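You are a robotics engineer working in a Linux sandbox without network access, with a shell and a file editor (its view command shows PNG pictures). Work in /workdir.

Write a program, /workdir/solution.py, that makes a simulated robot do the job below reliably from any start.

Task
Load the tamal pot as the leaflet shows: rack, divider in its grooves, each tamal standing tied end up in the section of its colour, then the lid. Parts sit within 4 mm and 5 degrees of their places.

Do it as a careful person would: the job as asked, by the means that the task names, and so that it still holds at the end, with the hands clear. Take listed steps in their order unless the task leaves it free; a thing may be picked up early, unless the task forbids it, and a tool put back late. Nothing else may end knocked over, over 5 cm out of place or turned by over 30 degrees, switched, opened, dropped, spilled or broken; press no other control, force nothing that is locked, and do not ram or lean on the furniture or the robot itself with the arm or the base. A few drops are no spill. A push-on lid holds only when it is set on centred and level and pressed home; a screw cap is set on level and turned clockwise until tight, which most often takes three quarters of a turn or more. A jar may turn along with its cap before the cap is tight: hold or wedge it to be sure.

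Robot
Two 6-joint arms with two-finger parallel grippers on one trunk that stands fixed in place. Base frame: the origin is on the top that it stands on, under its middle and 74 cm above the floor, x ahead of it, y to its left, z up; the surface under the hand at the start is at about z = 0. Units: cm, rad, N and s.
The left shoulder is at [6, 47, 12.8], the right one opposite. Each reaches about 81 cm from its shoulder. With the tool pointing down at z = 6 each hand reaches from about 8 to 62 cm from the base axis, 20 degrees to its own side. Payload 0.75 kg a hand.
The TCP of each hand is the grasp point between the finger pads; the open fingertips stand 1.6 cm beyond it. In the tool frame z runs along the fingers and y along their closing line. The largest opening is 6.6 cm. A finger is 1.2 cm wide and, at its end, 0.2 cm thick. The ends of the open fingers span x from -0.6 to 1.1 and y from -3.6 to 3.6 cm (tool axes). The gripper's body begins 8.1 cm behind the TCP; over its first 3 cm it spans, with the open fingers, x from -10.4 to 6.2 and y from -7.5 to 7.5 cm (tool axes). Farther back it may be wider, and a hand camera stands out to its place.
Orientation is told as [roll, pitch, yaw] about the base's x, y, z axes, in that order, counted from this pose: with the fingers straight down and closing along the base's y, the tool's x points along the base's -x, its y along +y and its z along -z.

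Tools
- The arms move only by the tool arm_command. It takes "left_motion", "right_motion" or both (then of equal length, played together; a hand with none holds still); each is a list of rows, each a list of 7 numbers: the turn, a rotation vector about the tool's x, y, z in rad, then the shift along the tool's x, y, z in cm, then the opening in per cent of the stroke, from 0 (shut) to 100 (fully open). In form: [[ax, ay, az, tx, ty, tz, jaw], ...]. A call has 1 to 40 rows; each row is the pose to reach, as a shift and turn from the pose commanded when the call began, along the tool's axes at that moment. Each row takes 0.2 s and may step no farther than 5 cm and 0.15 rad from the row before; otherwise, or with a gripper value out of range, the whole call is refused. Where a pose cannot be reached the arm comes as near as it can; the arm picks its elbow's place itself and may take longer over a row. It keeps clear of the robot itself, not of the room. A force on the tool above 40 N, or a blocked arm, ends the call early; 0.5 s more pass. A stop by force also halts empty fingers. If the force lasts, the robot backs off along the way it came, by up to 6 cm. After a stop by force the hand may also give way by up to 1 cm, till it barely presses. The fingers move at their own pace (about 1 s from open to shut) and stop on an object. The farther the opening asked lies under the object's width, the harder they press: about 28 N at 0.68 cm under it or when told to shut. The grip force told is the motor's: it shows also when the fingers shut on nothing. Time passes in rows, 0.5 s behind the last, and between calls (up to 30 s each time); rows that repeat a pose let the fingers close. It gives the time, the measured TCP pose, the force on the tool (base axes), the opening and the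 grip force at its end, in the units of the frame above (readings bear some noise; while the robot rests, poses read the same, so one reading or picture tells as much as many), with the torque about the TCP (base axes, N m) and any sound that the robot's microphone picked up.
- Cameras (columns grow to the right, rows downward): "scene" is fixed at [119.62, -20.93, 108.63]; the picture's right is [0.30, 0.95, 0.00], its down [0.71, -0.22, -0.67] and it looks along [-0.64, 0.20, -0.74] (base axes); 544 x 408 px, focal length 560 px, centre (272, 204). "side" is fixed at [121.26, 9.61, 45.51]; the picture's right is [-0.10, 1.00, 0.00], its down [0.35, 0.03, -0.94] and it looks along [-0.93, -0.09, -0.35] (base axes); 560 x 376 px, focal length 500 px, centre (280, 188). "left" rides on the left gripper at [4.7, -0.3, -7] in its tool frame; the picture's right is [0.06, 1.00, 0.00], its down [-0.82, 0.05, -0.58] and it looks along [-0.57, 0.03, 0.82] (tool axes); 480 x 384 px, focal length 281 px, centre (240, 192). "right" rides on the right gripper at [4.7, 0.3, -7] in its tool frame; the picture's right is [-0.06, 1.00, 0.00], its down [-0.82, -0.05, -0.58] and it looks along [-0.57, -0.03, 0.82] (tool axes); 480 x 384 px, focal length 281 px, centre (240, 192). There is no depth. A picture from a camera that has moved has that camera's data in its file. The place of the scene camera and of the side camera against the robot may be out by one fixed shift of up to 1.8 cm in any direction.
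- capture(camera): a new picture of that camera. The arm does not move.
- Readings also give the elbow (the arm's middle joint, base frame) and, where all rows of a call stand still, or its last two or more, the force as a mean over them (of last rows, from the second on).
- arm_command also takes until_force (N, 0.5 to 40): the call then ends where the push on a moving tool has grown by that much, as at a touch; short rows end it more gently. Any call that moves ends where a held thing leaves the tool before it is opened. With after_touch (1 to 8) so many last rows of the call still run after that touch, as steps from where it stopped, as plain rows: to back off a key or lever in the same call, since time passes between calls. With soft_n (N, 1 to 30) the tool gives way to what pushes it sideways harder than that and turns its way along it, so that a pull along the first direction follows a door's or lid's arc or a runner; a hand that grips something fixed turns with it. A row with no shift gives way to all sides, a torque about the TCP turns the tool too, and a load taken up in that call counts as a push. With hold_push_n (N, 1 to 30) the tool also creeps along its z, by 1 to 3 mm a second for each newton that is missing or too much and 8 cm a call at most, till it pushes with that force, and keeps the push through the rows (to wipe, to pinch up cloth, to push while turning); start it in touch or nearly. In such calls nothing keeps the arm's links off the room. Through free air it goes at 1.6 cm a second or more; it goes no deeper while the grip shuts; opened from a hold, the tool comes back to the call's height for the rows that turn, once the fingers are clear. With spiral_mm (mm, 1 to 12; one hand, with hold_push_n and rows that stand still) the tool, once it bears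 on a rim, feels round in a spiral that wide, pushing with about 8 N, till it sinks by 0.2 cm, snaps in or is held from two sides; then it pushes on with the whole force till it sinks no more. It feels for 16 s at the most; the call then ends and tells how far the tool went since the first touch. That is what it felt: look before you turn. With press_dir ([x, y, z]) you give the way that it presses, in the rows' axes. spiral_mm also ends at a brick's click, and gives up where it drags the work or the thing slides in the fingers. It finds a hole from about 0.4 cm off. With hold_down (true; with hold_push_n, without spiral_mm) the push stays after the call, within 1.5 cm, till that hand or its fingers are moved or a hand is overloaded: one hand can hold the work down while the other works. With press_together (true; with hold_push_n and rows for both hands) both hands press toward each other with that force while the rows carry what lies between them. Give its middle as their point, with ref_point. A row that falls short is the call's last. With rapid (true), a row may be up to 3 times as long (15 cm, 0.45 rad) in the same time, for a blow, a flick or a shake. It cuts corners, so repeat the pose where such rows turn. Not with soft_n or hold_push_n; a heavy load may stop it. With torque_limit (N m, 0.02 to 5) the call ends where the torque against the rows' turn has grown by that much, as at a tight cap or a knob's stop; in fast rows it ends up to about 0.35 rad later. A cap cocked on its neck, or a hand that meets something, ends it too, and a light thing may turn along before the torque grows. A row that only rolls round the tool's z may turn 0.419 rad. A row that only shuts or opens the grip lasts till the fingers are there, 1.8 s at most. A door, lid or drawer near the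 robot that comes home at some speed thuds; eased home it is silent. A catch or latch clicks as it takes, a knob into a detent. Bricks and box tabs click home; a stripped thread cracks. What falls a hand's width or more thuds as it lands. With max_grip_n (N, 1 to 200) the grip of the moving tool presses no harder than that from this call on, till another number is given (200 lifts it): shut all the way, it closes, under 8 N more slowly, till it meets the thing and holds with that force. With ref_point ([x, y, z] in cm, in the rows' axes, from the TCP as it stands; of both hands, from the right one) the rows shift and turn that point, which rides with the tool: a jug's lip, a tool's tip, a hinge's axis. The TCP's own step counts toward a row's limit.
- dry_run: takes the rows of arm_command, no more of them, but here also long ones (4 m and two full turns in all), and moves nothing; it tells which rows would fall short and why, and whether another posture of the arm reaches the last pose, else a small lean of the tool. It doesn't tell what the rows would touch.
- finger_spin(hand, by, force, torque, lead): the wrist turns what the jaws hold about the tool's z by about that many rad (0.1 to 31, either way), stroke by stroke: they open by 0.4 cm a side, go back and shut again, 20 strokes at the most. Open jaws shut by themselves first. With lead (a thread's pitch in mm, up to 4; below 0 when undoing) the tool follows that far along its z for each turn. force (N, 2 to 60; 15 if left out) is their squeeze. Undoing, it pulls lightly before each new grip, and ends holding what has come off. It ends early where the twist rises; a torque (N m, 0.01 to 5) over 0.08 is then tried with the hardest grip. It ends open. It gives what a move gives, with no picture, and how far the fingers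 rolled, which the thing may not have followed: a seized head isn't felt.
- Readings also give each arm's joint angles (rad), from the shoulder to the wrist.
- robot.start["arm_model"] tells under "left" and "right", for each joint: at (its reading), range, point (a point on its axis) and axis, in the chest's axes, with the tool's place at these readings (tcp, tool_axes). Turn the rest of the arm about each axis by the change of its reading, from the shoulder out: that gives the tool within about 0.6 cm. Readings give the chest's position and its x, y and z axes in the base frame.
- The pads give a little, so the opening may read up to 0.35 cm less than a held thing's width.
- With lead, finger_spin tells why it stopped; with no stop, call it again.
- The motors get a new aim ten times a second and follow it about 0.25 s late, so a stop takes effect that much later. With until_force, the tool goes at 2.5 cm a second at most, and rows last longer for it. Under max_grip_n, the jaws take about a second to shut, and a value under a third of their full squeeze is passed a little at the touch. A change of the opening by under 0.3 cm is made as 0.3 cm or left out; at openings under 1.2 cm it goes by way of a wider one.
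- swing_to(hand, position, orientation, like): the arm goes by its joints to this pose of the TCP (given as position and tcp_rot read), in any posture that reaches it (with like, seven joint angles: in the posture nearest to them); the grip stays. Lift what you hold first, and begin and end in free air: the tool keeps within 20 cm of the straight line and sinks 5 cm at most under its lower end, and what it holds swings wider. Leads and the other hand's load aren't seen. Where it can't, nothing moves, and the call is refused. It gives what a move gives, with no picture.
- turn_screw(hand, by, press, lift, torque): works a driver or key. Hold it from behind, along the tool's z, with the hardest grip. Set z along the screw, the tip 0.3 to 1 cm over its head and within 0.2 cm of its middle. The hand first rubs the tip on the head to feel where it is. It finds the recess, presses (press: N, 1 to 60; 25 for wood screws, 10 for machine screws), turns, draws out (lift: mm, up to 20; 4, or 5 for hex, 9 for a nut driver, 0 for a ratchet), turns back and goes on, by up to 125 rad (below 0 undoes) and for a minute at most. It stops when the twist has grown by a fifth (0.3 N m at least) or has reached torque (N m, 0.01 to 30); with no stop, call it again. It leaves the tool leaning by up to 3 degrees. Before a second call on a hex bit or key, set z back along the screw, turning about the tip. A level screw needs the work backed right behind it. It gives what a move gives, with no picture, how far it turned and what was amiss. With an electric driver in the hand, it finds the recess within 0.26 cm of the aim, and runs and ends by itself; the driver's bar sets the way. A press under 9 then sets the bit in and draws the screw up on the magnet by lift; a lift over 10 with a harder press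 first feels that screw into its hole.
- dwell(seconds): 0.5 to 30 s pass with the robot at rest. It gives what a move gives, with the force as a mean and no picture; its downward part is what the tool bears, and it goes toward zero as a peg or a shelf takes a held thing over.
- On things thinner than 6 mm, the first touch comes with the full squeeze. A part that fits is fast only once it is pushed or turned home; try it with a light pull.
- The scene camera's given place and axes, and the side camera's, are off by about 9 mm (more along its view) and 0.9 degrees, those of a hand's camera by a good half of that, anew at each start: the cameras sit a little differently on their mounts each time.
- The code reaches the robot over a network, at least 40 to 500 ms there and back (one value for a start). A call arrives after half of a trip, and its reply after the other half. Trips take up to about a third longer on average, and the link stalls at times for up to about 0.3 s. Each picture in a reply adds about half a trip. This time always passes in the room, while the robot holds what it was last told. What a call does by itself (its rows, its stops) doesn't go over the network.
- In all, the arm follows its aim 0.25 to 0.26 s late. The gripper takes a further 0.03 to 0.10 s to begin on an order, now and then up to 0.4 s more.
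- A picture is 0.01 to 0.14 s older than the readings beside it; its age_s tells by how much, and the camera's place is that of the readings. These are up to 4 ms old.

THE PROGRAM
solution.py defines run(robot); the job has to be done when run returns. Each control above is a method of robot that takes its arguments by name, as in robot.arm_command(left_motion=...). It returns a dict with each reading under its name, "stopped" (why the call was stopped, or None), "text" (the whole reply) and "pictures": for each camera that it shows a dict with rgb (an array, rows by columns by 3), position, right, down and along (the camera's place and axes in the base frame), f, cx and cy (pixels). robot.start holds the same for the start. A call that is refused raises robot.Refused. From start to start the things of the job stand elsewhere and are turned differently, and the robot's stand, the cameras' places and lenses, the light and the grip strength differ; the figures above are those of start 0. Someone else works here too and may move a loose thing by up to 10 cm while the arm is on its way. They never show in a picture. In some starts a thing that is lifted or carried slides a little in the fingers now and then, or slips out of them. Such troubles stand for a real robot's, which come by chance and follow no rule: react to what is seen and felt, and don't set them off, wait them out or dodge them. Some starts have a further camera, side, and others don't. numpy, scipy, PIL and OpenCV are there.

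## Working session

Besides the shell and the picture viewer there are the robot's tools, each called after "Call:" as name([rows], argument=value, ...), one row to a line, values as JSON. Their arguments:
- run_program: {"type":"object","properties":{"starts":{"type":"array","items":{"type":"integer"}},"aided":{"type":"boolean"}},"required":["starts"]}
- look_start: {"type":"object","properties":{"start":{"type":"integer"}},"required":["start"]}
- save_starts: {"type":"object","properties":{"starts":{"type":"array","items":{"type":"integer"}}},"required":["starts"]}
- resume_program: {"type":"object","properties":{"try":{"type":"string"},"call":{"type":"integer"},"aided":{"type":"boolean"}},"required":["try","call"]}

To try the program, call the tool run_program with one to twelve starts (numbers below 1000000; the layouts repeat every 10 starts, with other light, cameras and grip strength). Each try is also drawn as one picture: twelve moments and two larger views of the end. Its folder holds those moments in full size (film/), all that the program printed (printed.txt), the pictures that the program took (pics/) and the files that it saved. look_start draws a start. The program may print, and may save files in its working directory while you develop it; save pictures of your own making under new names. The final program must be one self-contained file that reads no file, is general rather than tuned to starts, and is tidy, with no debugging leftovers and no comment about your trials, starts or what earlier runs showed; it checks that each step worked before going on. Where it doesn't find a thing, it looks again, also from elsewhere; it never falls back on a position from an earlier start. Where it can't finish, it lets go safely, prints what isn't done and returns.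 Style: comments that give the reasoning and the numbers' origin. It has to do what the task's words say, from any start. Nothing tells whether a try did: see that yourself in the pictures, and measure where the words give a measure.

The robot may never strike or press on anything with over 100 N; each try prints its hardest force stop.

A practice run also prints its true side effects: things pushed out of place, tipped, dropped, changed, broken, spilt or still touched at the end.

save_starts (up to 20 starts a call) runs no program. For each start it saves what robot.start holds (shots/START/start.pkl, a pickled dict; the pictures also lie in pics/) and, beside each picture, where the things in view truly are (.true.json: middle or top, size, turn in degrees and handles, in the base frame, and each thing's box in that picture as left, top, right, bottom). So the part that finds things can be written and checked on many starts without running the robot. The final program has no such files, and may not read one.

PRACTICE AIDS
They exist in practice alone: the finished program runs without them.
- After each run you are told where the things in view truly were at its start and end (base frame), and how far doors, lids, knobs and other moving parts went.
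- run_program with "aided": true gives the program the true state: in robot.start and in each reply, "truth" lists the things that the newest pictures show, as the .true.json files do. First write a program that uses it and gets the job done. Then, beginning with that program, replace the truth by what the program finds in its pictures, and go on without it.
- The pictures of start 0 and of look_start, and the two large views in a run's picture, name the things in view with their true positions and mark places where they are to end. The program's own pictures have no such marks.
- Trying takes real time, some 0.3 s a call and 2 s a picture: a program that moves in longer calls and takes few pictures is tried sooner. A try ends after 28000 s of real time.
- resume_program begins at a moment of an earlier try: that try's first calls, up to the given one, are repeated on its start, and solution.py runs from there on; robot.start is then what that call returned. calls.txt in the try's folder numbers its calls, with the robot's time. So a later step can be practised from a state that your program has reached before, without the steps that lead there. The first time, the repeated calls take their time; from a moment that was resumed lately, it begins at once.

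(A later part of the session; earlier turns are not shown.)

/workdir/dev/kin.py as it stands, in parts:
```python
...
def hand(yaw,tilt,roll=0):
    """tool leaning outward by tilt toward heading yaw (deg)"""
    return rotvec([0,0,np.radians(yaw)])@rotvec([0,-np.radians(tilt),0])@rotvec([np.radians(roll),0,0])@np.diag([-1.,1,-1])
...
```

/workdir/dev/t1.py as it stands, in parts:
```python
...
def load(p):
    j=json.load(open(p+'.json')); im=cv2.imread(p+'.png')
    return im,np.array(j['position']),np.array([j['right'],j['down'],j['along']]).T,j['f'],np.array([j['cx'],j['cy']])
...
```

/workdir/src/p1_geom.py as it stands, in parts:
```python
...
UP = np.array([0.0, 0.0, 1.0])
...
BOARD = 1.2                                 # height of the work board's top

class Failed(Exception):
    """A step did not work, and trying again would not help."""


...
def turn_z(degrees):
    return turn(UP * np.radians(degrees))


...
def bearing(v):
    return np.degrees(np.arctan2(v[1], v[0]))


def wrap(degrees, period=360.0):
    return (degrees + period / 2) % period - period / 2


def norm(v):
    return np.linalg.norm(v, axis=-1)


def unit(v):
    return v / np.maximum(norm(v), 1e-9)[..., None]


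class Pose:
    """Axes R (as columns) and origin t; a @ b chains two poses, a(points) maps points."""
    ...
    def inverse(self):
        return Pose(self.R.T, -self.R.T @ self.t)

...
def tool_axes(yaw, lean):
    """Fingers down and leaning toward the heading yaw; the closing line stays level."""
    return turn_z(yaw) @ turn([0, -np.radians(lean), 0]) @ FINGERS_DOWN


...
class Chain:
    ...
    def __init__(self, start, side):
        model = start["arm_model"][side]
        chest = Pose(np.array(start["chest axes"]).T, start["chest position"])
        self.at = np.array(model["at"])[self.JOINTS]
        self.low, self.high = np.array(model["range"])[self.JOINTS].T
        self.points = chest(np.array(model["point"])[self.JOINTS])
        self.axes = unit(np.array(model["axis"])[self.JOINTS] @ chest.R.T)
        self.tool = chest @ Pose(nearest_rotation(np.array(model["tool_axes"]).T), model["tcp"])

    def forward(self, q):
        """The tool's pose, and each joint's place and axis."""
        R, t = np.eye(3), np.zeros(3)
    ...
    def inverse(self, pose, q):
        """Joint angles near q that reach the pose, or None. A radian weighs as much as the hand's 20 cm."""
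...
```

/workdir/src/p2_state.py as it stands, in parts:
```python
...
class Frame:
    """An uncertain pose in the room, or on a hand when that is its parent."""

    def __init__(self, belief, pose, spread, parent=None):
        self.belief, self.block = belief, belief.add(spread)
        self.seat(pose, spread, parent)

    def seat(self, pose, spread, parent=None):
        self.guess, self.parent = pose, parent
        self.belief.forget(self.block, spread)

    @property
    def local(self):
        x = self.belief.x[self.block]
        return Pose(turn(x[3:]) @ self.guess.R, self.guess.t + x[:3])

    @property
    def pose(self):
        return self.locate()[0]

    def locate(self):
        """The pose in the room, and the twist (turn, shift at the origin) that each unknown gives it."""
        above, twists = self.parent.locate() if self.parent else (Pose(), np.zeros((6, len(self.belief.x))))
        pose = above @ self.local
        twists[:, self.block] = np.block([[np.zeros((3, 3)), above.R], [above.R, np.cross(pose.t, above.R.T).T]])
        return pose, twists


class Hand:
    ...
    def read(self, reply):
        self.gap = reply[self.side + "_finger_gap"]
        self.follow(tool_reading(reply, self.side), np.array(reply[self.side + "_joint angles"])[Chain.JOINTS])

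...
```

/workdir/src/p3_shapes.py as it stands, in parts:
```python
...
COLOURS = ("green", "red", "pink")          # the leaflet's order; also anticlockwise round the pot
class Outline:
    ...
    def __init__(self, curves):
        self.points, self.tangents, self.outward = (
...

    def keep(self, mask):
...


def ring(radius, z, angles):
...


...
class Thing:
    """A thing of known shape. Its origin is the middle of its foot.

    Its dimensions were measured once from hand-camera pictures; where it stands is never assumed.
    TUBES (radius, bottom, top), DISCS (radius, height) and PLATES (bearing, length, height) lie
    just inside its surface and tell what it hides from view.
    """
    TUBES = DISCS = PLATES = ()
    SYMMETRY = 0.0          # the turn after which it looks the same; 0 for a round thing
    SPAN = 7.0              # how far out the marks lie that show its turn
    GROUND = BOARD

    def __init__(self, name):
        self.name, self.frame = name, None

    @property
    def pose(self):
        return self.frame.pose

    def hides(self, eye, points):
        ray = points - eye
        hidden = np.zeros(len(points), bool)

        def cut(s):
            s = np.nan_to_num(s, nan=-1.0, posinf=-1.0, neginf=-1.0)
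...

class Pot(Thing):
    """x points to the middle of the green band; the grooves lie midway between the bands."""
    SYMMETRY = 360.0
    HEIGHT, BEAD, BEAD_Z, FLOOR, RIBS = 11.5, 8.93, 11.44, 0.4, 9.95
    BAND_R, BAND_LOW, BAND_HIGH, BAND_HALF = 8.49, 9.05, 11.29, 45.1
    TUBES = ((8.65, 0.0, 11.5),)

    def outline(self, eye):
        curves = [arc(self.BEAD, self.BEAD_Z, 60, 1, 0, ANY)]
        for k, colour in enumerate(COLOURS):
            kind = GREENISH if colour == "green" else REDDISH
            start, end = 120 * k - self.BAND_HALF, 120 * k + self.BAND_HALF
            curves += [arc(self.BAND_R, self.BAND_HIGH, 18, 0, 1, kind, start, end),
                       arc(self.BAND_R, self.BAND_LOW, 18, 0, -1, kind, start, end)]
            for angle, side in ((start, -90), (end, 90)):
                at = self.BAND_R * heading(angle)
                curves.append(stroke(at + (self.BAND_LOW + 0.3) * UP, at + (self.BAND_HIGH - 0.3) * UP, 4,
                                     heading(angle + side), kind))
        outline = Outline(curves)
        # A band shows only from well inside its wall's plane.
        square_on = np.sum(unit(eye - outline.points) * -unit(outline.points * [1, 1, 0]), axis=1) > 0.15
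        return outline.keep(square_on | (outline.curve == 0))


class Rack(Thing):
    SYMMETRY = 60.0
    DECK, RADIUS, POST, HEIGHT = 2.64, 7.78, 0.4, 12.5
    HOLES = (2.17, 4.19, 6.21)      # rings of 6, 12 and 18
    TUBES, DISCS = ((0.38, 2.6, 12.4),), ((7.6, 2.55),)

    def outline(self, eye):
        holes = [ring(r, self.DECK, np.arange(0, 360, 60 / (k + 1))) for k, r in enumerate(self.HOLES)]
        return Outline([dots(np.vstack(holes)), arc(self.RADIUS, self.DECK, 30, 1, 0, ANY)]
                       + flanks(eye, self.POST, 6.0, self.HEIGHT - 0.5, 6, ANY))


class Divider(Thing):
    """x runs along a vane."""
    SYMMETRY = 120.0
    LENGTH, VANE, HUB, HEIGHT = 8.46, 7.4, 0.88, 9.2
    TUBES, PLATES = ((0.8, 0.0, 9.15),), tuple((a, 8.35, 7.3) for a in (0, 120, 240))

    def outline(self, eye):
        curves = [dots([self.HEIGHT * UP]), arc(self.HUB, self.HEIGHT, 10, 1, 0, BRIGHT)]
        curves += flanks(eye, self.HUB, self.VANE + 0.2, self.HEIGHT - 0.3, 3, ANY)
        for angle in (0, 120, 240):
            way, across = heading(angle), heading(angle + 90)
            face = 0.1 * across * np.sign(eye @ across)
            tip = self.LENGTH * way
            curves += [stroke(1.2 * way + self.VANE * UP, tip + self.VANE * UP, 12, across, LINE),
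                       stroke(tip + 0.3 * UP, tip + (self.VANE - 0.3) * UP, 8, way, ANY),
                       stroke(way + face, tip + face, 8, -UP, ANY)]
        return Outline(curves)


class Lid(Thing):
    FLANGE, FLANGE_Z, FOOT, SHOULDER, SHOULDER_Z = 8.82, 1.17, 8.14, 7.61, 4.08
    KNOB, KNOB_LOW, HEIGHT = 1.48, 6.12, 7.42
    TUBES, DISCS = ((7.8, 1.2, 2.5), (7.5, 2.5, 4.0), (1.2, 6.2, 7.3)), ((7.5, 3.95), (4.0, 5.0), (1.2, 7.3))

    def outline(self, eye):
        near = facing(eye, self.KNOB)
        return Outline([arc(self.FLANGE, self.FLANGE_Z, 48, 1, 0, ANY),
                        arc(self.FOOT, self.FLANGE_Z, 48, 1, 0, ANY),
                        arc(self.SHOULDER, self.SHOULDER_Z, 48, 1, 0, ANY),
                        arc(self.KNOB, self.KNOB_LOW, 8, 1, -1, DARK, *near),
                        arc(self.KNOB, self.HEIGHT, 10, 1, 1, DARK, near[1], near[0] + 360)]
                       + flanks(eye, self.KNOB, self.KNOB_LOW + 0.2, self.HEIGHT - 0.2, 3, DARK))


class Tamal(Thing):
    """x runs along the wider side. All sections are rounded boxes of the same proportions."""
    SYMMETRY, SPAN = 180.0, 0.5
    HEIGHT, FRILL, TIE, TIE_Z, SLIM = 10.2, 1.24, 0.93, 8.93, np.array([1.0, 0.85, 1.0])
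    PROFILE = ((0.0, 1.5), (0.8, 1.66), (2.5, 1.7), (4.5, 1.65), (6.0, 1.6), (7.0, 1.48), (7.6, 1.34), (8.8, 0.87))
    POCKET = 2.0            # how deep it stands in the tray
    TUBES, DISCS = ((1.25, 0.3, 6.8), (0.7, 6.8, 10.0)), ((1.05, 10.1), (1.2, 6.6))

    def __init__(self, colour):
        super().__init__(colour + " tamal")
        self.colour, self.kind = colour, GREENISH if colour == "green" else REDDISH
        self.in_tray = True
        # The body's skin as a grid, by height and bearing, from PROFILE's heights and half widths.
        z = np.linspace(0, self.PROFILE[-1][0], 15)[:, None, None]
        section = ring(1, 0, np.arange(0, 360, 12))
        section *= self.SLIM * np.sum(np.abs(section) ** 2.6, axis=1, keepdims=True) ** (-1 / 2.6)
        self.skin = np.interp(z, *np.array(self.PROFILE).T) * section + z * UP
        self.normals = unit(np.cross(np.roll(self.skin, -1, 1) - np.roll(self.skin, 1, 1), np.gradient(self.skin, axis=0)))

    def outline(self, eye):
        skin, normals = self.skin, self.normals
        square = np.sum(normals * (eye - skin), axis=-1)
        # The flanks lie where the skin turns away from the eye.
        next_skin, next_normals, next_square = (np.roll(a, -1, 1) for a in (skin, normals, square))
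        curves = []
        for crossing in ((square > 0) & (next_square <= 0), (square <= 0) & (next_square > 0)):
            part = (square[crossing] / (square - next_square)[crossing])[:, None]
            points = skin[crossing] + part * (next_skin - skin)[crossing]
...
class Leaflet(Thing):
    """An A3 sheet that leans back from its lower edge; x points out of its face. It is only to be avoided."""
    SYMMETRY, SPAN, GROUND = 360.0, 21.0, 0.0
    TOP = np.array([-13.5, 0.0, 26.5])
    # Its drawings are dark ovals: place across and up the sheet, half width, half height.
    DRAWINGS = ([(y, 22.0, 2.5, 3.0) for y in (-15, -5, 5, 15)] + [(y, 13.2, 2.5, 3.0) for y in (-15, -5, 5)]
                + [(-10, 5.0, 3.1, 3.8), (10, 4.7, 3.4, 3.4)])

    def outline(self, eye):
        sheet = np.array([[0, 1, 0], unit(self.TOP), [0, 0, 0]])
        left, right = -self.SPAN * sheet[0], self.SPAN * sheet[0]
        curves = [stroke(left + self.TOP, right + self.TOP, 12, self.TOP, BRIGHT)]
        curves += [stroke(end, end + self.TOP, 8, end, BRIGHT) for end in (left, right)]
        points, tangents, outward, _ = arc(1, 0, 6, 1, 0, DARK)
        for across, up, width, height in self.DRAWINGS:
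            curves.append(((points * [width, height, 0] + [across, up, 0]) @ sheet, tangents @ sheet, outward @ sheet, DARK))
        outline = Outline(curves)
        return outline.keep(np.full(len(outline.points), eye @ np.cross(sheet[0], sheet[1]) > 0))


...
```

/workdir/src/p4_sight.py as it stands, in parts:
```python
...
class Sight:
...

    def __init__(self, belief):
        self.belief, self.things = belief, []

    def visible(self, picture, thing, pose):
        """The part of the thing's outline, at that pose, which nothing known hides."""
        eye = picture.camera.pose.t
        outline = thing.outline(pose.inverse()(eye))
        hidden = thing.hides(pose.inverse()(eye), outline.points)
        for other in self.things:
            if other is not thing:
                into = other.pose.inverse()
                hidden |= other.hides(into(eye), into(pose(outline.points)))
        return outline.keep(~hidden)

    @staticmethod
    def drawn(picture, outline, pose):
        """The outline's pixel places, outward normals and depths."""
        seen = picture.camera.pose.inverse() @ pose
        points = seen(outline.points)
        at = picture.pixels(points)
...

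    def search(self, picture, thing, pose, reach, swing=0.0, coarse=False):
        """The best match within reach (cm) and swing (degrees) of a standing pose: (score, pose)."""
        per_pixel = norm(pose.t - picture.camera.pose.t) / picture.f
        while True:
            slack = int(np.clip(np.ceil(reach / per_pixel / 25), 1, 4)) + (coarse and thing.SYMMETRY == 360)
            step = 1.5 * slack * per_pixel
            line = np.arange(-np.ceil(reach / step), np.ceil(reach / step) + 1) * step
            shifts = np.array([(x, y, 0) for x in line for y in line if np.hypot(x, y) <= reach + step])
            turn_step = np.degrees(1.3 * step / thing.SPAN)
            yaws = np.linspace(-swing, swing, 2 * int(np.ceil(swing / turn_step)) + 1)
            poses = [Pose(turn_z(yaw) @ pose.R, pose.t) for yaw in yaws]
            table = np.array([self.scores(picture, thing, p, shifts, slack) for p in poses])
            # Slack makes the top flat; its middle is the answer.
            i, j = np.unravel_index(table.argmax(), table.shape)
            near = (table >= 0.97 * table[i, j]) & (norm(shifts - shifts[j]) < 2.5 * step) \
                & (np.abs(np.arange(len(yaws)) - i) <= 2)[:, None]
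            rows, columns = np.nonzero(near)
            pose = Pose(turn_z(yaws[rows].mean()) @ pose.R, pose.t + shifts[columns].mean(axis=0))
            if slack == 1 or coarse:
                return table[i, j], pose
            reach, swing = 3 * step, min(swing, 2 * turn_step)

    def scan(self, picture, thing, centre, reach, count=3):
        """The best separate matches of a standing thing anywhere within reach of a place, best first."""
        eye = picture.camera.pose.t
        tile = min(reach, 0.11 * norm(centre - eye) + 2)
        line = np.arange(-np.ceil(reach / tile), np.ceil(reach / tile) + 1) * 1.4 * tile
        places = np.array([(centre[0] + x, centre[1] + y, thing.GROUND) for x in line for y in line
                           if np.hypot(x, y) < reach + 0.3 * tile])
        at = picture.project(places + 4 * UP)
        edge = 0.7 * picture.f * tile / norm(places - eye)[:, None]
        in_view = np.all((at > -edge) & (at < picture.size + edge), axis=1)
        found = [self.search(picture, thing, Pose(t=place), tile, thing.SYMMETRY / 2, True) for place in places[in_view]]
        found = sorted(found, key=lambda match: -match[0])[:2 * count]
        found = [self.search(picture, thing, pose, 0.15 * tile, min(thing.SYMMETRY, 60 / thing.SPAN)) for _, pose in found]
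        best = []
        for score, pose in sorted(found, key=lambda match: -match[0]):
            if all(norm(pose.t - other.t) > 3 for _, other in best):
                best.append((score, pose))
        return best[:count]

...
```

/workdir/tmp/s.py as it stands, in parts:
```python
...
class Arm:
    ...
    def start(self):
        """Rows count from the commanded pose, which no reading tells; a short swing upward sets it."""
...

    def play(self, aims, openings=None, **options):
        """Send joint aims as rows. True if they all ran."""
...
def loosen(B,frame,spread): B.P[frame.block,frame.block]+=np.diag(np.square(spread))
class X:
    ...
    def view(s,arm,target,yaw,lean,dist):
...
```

```bash
cd /workdir && python - <<'E'
s=open('src/p3_shapes.py').read()
s=s.replace('''    TUBES (radius, bottom, top), DISCS (radius, height) and PLATES (bearing, length, height) lie
    just inside its surface and tell what it hides from view.
    """
    TUBES = DISCS = PLATES = ()''','''    TUBES (radius, bottom, top), DISCS (radius, height) and PLATES (bearing, length, height) lie
    just inside its surface and tell what it hides from view. BULK (x, y, top, radius) lists
    upright cylinders that cover it, for the arms to avoid.
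    """
    TUBES = DISCS = PLATES = BULK = ()''')
s=s.replace('''class Pot(Thing):''','''class Part(Thing):
    """A thing that goes into the pot, and how it is handled."""
    PINCH = HOLD_YAW = None     # the point between the pads, and the hand's heading, in its own frame
    HOLD_TURNS = range(0, 360, 15)      # turns of that grip which are as good
    LEANS = (15, 25, 35, 45)    # of the hand, the best first
    WIDTH = OPENING = None      # the fingers' gap on it, and on the way there and back
    FORCE = 200.0               # no limit
    HOVER, LIFT = 4.5, 2.5      # straight down onto it from above its top, and straight up with it
    ENTRY = REST = None         # its foot's height in the pot's frame: clear of all in the way, and at home
    STAGES = ()                 # (height, radius of circling) of the steps in between
    PAD = np.array([0.4, 0.0, 0.4])     # the middle of the pads, in the tool's frame

    def holds(self):
        """Tool poses in its frame, each with its lean's rank."""
        for turned, (rank, lean) in itertools.product(self.HOLD_TURNS, enumerate(self.LEANS)):
            R = tool_axes(self.HOLD_YAW, lean)
            yield Pose(turn_z(turned)) @ Pose(R, self.PINCH - R @ self.PAD), rank

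    def seats(self, yaw):
        """Its right poses in the pot's frame, for a part that now has that yaw there."""
        return [Pose(turn_z(yaw + by), self.REST * UP) for by in (0, -60, 60)]

    def is_home(self, pose):
        """The task allows 4 mm and 5 degrees; a little is left for the measuring error."""
        return norm(pose.t[:2]) < 0.34 and abs(pose.t[2] - self.REST) < 0.3 and pose.tilt < 3


class Pot(Thing):''')
s=s.replace('''    HEIGHT, BEAD, BEAD_Z, FLOOR, RIBS = 11.5, 8.93, 11.44, 0.4, 9.95''','''    HEIGHT, BEAD, BEAD_Z, FLOOR = 11.5, 8.93, 11.44, 0.4''')
s=s.replace('''    TUBES = ((8.65, 0.0, 11.5),)
''','''    TUBES = ((8.65, 0.0, 11.5),)
    BULK = [(*p, 1.0) for p in ring(9.4, 11.6, np.arange(0, 360, 10))] + [(x, y, 10.5, 2) for x in (-2, 2) for y in (-10, 10)]
''')
s=s.replace("class Rack(Thing):","class Rack(Part):").replace("class Divider(Thing):","class Divider(Part):").replace("class Lid(Thing):","class Lid(Part):").replace("class Tamal(Thing):","class Tamal(Part):")
s=s.replace('''((0.38, 2.6, 12.4),), ((7.6, 2.55),)
''','''((0.38, 2.6, 12.4),), ((7.6, 2.55),)
    BULK = ((0, 0, DECK, RADIUS), (0, 0, HEIGHT, POST))
    PINCH, HOLD_YAW, WIDTH, OPENING = (0, 0, 11.0), 0, 0.72, 3.2
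    ENTRY, STAGES, REST = 12.8, ((6.5, 0.0), (1.6, 0.0)), Pot.FLOOR
''')
s=s.replace('''tuple((a, 8.35, 7.3) for a in (0, 120, 240))
''','''tuple((a, 8.35, 7.3) for a in (0, 120, 240))
    BULK = [(0, 0, HEIGHT, HUB)] + [(*p, 0.6) for r in range(2, 9) for p in ring(r, 7.4, (0, 120, 240))]
    # Flat pads on a vane fix its turn, which the round hub would not.
    PINCH, HOLD_YAW, HOLD_TURNS, LEANS, WIDTH, OPENING = (2.3, 0, 6.7), 180, (0, 120, 240), (25, 30, 20, 35, 15), 0.16, 2.2
    # The hub meets the post at 12.9, the vanes meet the rim at 11.5 and the grooves at 9.95, each with
    # about 1.2 mm of play. That is the arm's own scatter, so it circles while it sinks.
    ENTRY, STAGES, REST = 13.8, ((12.1, 0.1), (10.9, 0.1), (9.0, 0.1), (4.2, 0.0)), Pot.FLOOR + Rack.DECK

    def seats(self, yaw):
        return [Pose(turn_z(groove), self.REST * UP) for groove in (60, 180, 300)]

    def is_home(self, pose):
        return super().is_home(pose) and abs(wrap(pose.yaw - 60, 120)) < 3
''')
s=s.replace('''((7.5, 3.95), (4.0, 5.0), (1.2, 7.3))
''','''((7.5, 3.95), (4.0, 5.0), (1.2, 7.3))
    BULK = ((0, 0, SHOULDER_Z + 0.4, FLANGE), (0, 0, 5.4, 5.5), (0, 0, HEIGHT, KNOB))
    PINCH, HOLD_YAW, LEANS, WIDTH, OPENING = (0, 0, 6.8), 0, (25, 35, 45, 50, 55, 60), 2.9, 5.0
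    ENTRY, STAGES, REST = 14.8, ((12.2, 0.0),), Pot.HEIGHT - FLANGE_Z
''')
s=s.replace('''((1.05, 10.1), (1.2, 6.6))
''','''((1.05, 10.1), (1.2, 6.6))
    BULK = ((0, 0, 7.5, 1.7), (0, 0, 10.3, 1.35))
    # It is held by its frill, across the wider side, which leaves room for its neighbours in a row.
    # The fingertips stay above the sloping shoulder, and the force below the 7 N that dent food.
    PINCH, HOLD_YAW, HOLD_TURNS, LEANS = (0, 0, 9.55), 90, (0, 180), (15, 20, 10, 25, 30, 0, 35)
    WIDTH, OPENING, FORCE, HOVER, LIFT = 2.65, 3.8, 4.5, 3.5, 11.5
    ENTRY, STAGES, REST = 14.6, ((4.3, 0.0),), Divider.REST
    # The leaflet's row of three, from the section's middle line; about 5 mm from each other and the vanes.
    SLOTS = ((4.62, -3.42), (3.9, 0.0), (4.62, 3.42))
''')
s=s.replace('''        self.in_tray = True
''','''        self.in_tray, self.section, self.slot = True, Pose(turn_z(120 * COLOURS.index(colour))), None
''')
s=s.replace('''self.skin, axis=0)))

''','''self.skin, axis=0)))

    def seats(self, yaw):
        return [self.section @ Pose(turn_z(by), (*self.slot, self.REST)) for by in (0, 180)]

    def is_home(self, pose):
        foot = self.section.inverse()(pose.t)
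        return abs(bearing(foot)) < 55 and norm(foot[:2]) < 7.5 and abs(foot[2] - self.REST) < 0.7 and pose.tilt < 6

''')
s=s.replace('''                + [(-10, 5.0, 3.1, 3.8), (10, 4.7, 3.4, 3.4)])
''','''                + [(-10, 5.0, 3.1, 3.8), (10, 4.7, 3.4, 3.4)])
    BULK = [(-13.5 * k / 5, y, 26.5 * k / 5 + 1.5, 2.5) for k in range(1, 6) for y in range(-21, 22, 3)]
''')
s=s.replace('''        return outline.keep(np.full(len(outline.points), eye @ np.cross(sheet[0], sheet[1]) > 0))''','''        return outline.keep(np.full(len(outline.points), unit(eye) @ np.cross(sheet[0], sheet[1]) > 0.35))''')
open('src/p3_shapes.py','w').write(s)

s=open('src/p2_state.py').read()
s=s.replace('''    @property
    def local(self):''','''    def loosen(self, spread):
        self.belief.P[self.block, self.block] += np.diag(np.square(spread))

    @property
    def local(self):''')
s=s.replace('"""An uncertain pose in the room, or on a hand when that is its parent."""','"""An uncertain pose in the room, or on its parent: a hand or another frame."""')
open('src/p2_state.py','w').write(s)

s=open('src/p1_geom.py').read()
s=s.replace('''model["tcp"])
''','''model["tcp"])
        self.shoulder, self.wrist = self.points[1], self.tool.inverse()(self.points[4])
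        self.length = norm(self.points[2] - self.points[1]) + norm(self.points[4] - self.points[2])
''')
s=s.replace('''class Failed(Exception):
    """A step did not work, and trying again would not help."""
''','''class Failed(Exception):
    """A step did not work; it may be begun anew."""
''')
open('src/p1_geom.py','w').write(s)

s=open('src/p4_sight.py').read()
s=s.replace('''    def __init__(self, belief):
        self.belief, self.things = belief, []
''','''    def __init__(self, belief, things, arms):
        self.belief, self.things, self.arms = belief, things, arms
''')
s=s.replace('''                hidden |= other.hides(into(eye), into(pose(outline.points)))
''','''                hidden |= other.hides(into(eye), into(pose(outline.points)))
        for arm in self.arms:
            if arm.fingers is not picture.fingers:
                rays, balls = pose(outline.points) - eye, arm.balls(arm.hand.q, arm.hand.gap)
                along = unit(rays) @ (balls[:, :3] - eye).T
                beside = norm(balls[:, :3] - eye) ** 2 - along ** 2
                hidden |= np.any((beside < (0.85 * balls[:, 3]) ** 2) & (along > 0) & (along < norm(rays)[:, None]), axis=1)
''')
s=s.replace("def search(self, picture, thing, pose, reach, swing=0.0, coarse=False):","def search(self, picture, thing, pose, reach, swing=0.0, coarse=False, taken=()):")
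s=s.replace('''for p in poses])
            # Slack''','''for p in poses])
            for other in taken:
                table[:, norm((pose.t + shifts - other.pose.t)[:, :2]) < thing.GIRTH + other.GIRTH] = 0
            # Slack''')
s=s.replace('''        found = [self.search(picture, thing, Pose(t=place), tile, thing.SYMMETRY / 2, True) for place in places[in_view]]''','''        taken = [other for other in self.things if other is not thing]
        found = [self.search(picture, thing, Pose(turn_z(yaw), place), tile, thing.SYMMETRY / 2, True, taken) for place in places[in_view]]''')
s=s.replace("def scan(self, picture, thing, centre, reach, count=3):","def scan(self, picture, thing, centre, reach, count=3, yaw=0.0):")
s=s.replace("min(thing.SYMMETRY, 60 / thing.SPAN)) for _, pose in found]","min(thing.SYMMETRY, 60 / thing.SPAN), taken=taken)\n                 for _, pose in found]")
open('src/p4_sight.py','w').write(s)
s=open('src/p3_shapes.py').read()
s=s.replace('''    GROUND = BOARD
''','''    GIRTH = 6.0             # two things' middles stand at least the sum of this apart
    GROUND = BOARD
''',1).replace("    SYMMETRY, SPAN = 180.0, 0.5\n","    SYMMETRY, SPAN, GIRTH = 180.0, 0.5, 1.3\n").replace("SYMMETRY, SPAN, GROUND = 360.0, 21.0, 0.0","SYMMETRY, SPAN, GIRTH, GROUND = 360.0, 21.0, 0.0, 0.0").replace("    SYMMETRY = 120.0\n","    SYMMETRY, GIRTH = 120.0, 2.0\n")
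open('src/p3_shapes.py','w').write(s)
E
python - <<'E'
import pickle,numpy as np
st=pickle.load(open('/workdir/shots/2/start.pkl','rb')); m=st['arm_model']['left']
for k in m: print(k,np.round(m[k],2).tolist())
E
grep -o '"stopped[^,]*' -r /workdir/runs/013_start5/calls.txt | head -2; python - <<'E'
import pickle
D=pickle.load(open('/workdir/runs/013_start5/log.pkl','rb'))
print(D['log'][52][2]['text'][:900]); print([k for k in D['log'][52][2]])
E
```

```text
at [0.55, 0.07, 0.0, 1.42, -0.0, 1.67, 0.54]
range [[-3.05, 3.05], [-1.82, 1.22], [0.0, 0.0], [0.03, 3.11], [-3.05, 3.05], [-1.83, 2.2], [-3.05, 3.05]]
point [[6.0, 47.0, -4.8], [6.0, 47.0, 0.0], [6.0, 47.0, 0.0], [12.79, 42.83, 29.53], [29.78, 32.41, 31.15], [38.27, 27.19, 31.96], [38.1, 27.31, 21.49]]
axis [[0.0, 0.0, -1.0], [0.52, 0.85, 0.0], [0.0, 0.0, 0.0], [0.52, 0.85, 0.0], [-0.85, 0.52, -0.08], [0.52, 0.85, 0.0], [0.02, -0.01, 1.0]]
t: 91.1
left_position: [17.76, 14.88, 16.18]
left_tcp_rot: [-0.017, -0.274, -2.344]
left_force: [-0.7, -0.3, -0.8]
left_ft_torque: [-0.05, -0.01, 0.01]
left_finger_gap: 1.11
left_gripper_force: 0.0
left_joint angles: [1.065, -0.079, 0.0, 1.909, 0.281, 1.258, -1.363]
left_elbow: [7.7, 43.8, 43.19]
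right_position: [30.26, -18.59, 26.49]
right_tcp_rot: [0.012, -0.45, 1.756]
right_force: [-0.2, 0.0, 0.5]
right_ft_torque: [0.02, 0.01, -0.02]
right_finger_gap: 6.6
right_gripper_force: 0.1
right_joint angles: [0.651, -0.103, 0.0, 1.634, 0.41, 1.422, -1.131]
right_elbow: [8.29, -45.3, 43.29]
left joints allow a turn about the tool's z of: [1.571, -4.363]
chest position: [-0.01, 0.0, 12.8]
chest axes: [[1.0, 0.0, 0.0], [0.0, 1.0, 0.0], [0.0, 0.0, 1.0]]
stopped in row 6 (left hand): the held thing left the tool; the commanded pose is now the measured one
['stopped', 'text', 't', 'left_position', 'left_tcp_rot', 'left_force', 'left_ft_torque', 'left_finger_gap', 'left_gripper_force', 'left_joint angles', 'left_elbow', 'right_position', 'right_tcp_rot', 'right_force', 'right_ft_torque', 'right_finger_gap', 'right_gripper_force', 'right_joint angles', 'right_elbow', "left joints allow a turn about the tool's z of", 'chest position', 'chest axes', 'stopped in row 6 (left hand)', 'truth', 'pictures']Traceback (most recent call last):
  File "<stdin>", line 3, in <module>
    return _wrapfunc(a, 'round', decimals=decimals, out=out)
    return _wrapit(obj, method, *args, **kwds)
    result = getattr(arr, method)(*args, **kwds)
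numpy._core._exceptions._UFuncOutputCastingError: Cannot cast ufunc 'multiply' output from dtype('float64') to dtype('bool') with casting rule 'same_kind'
```

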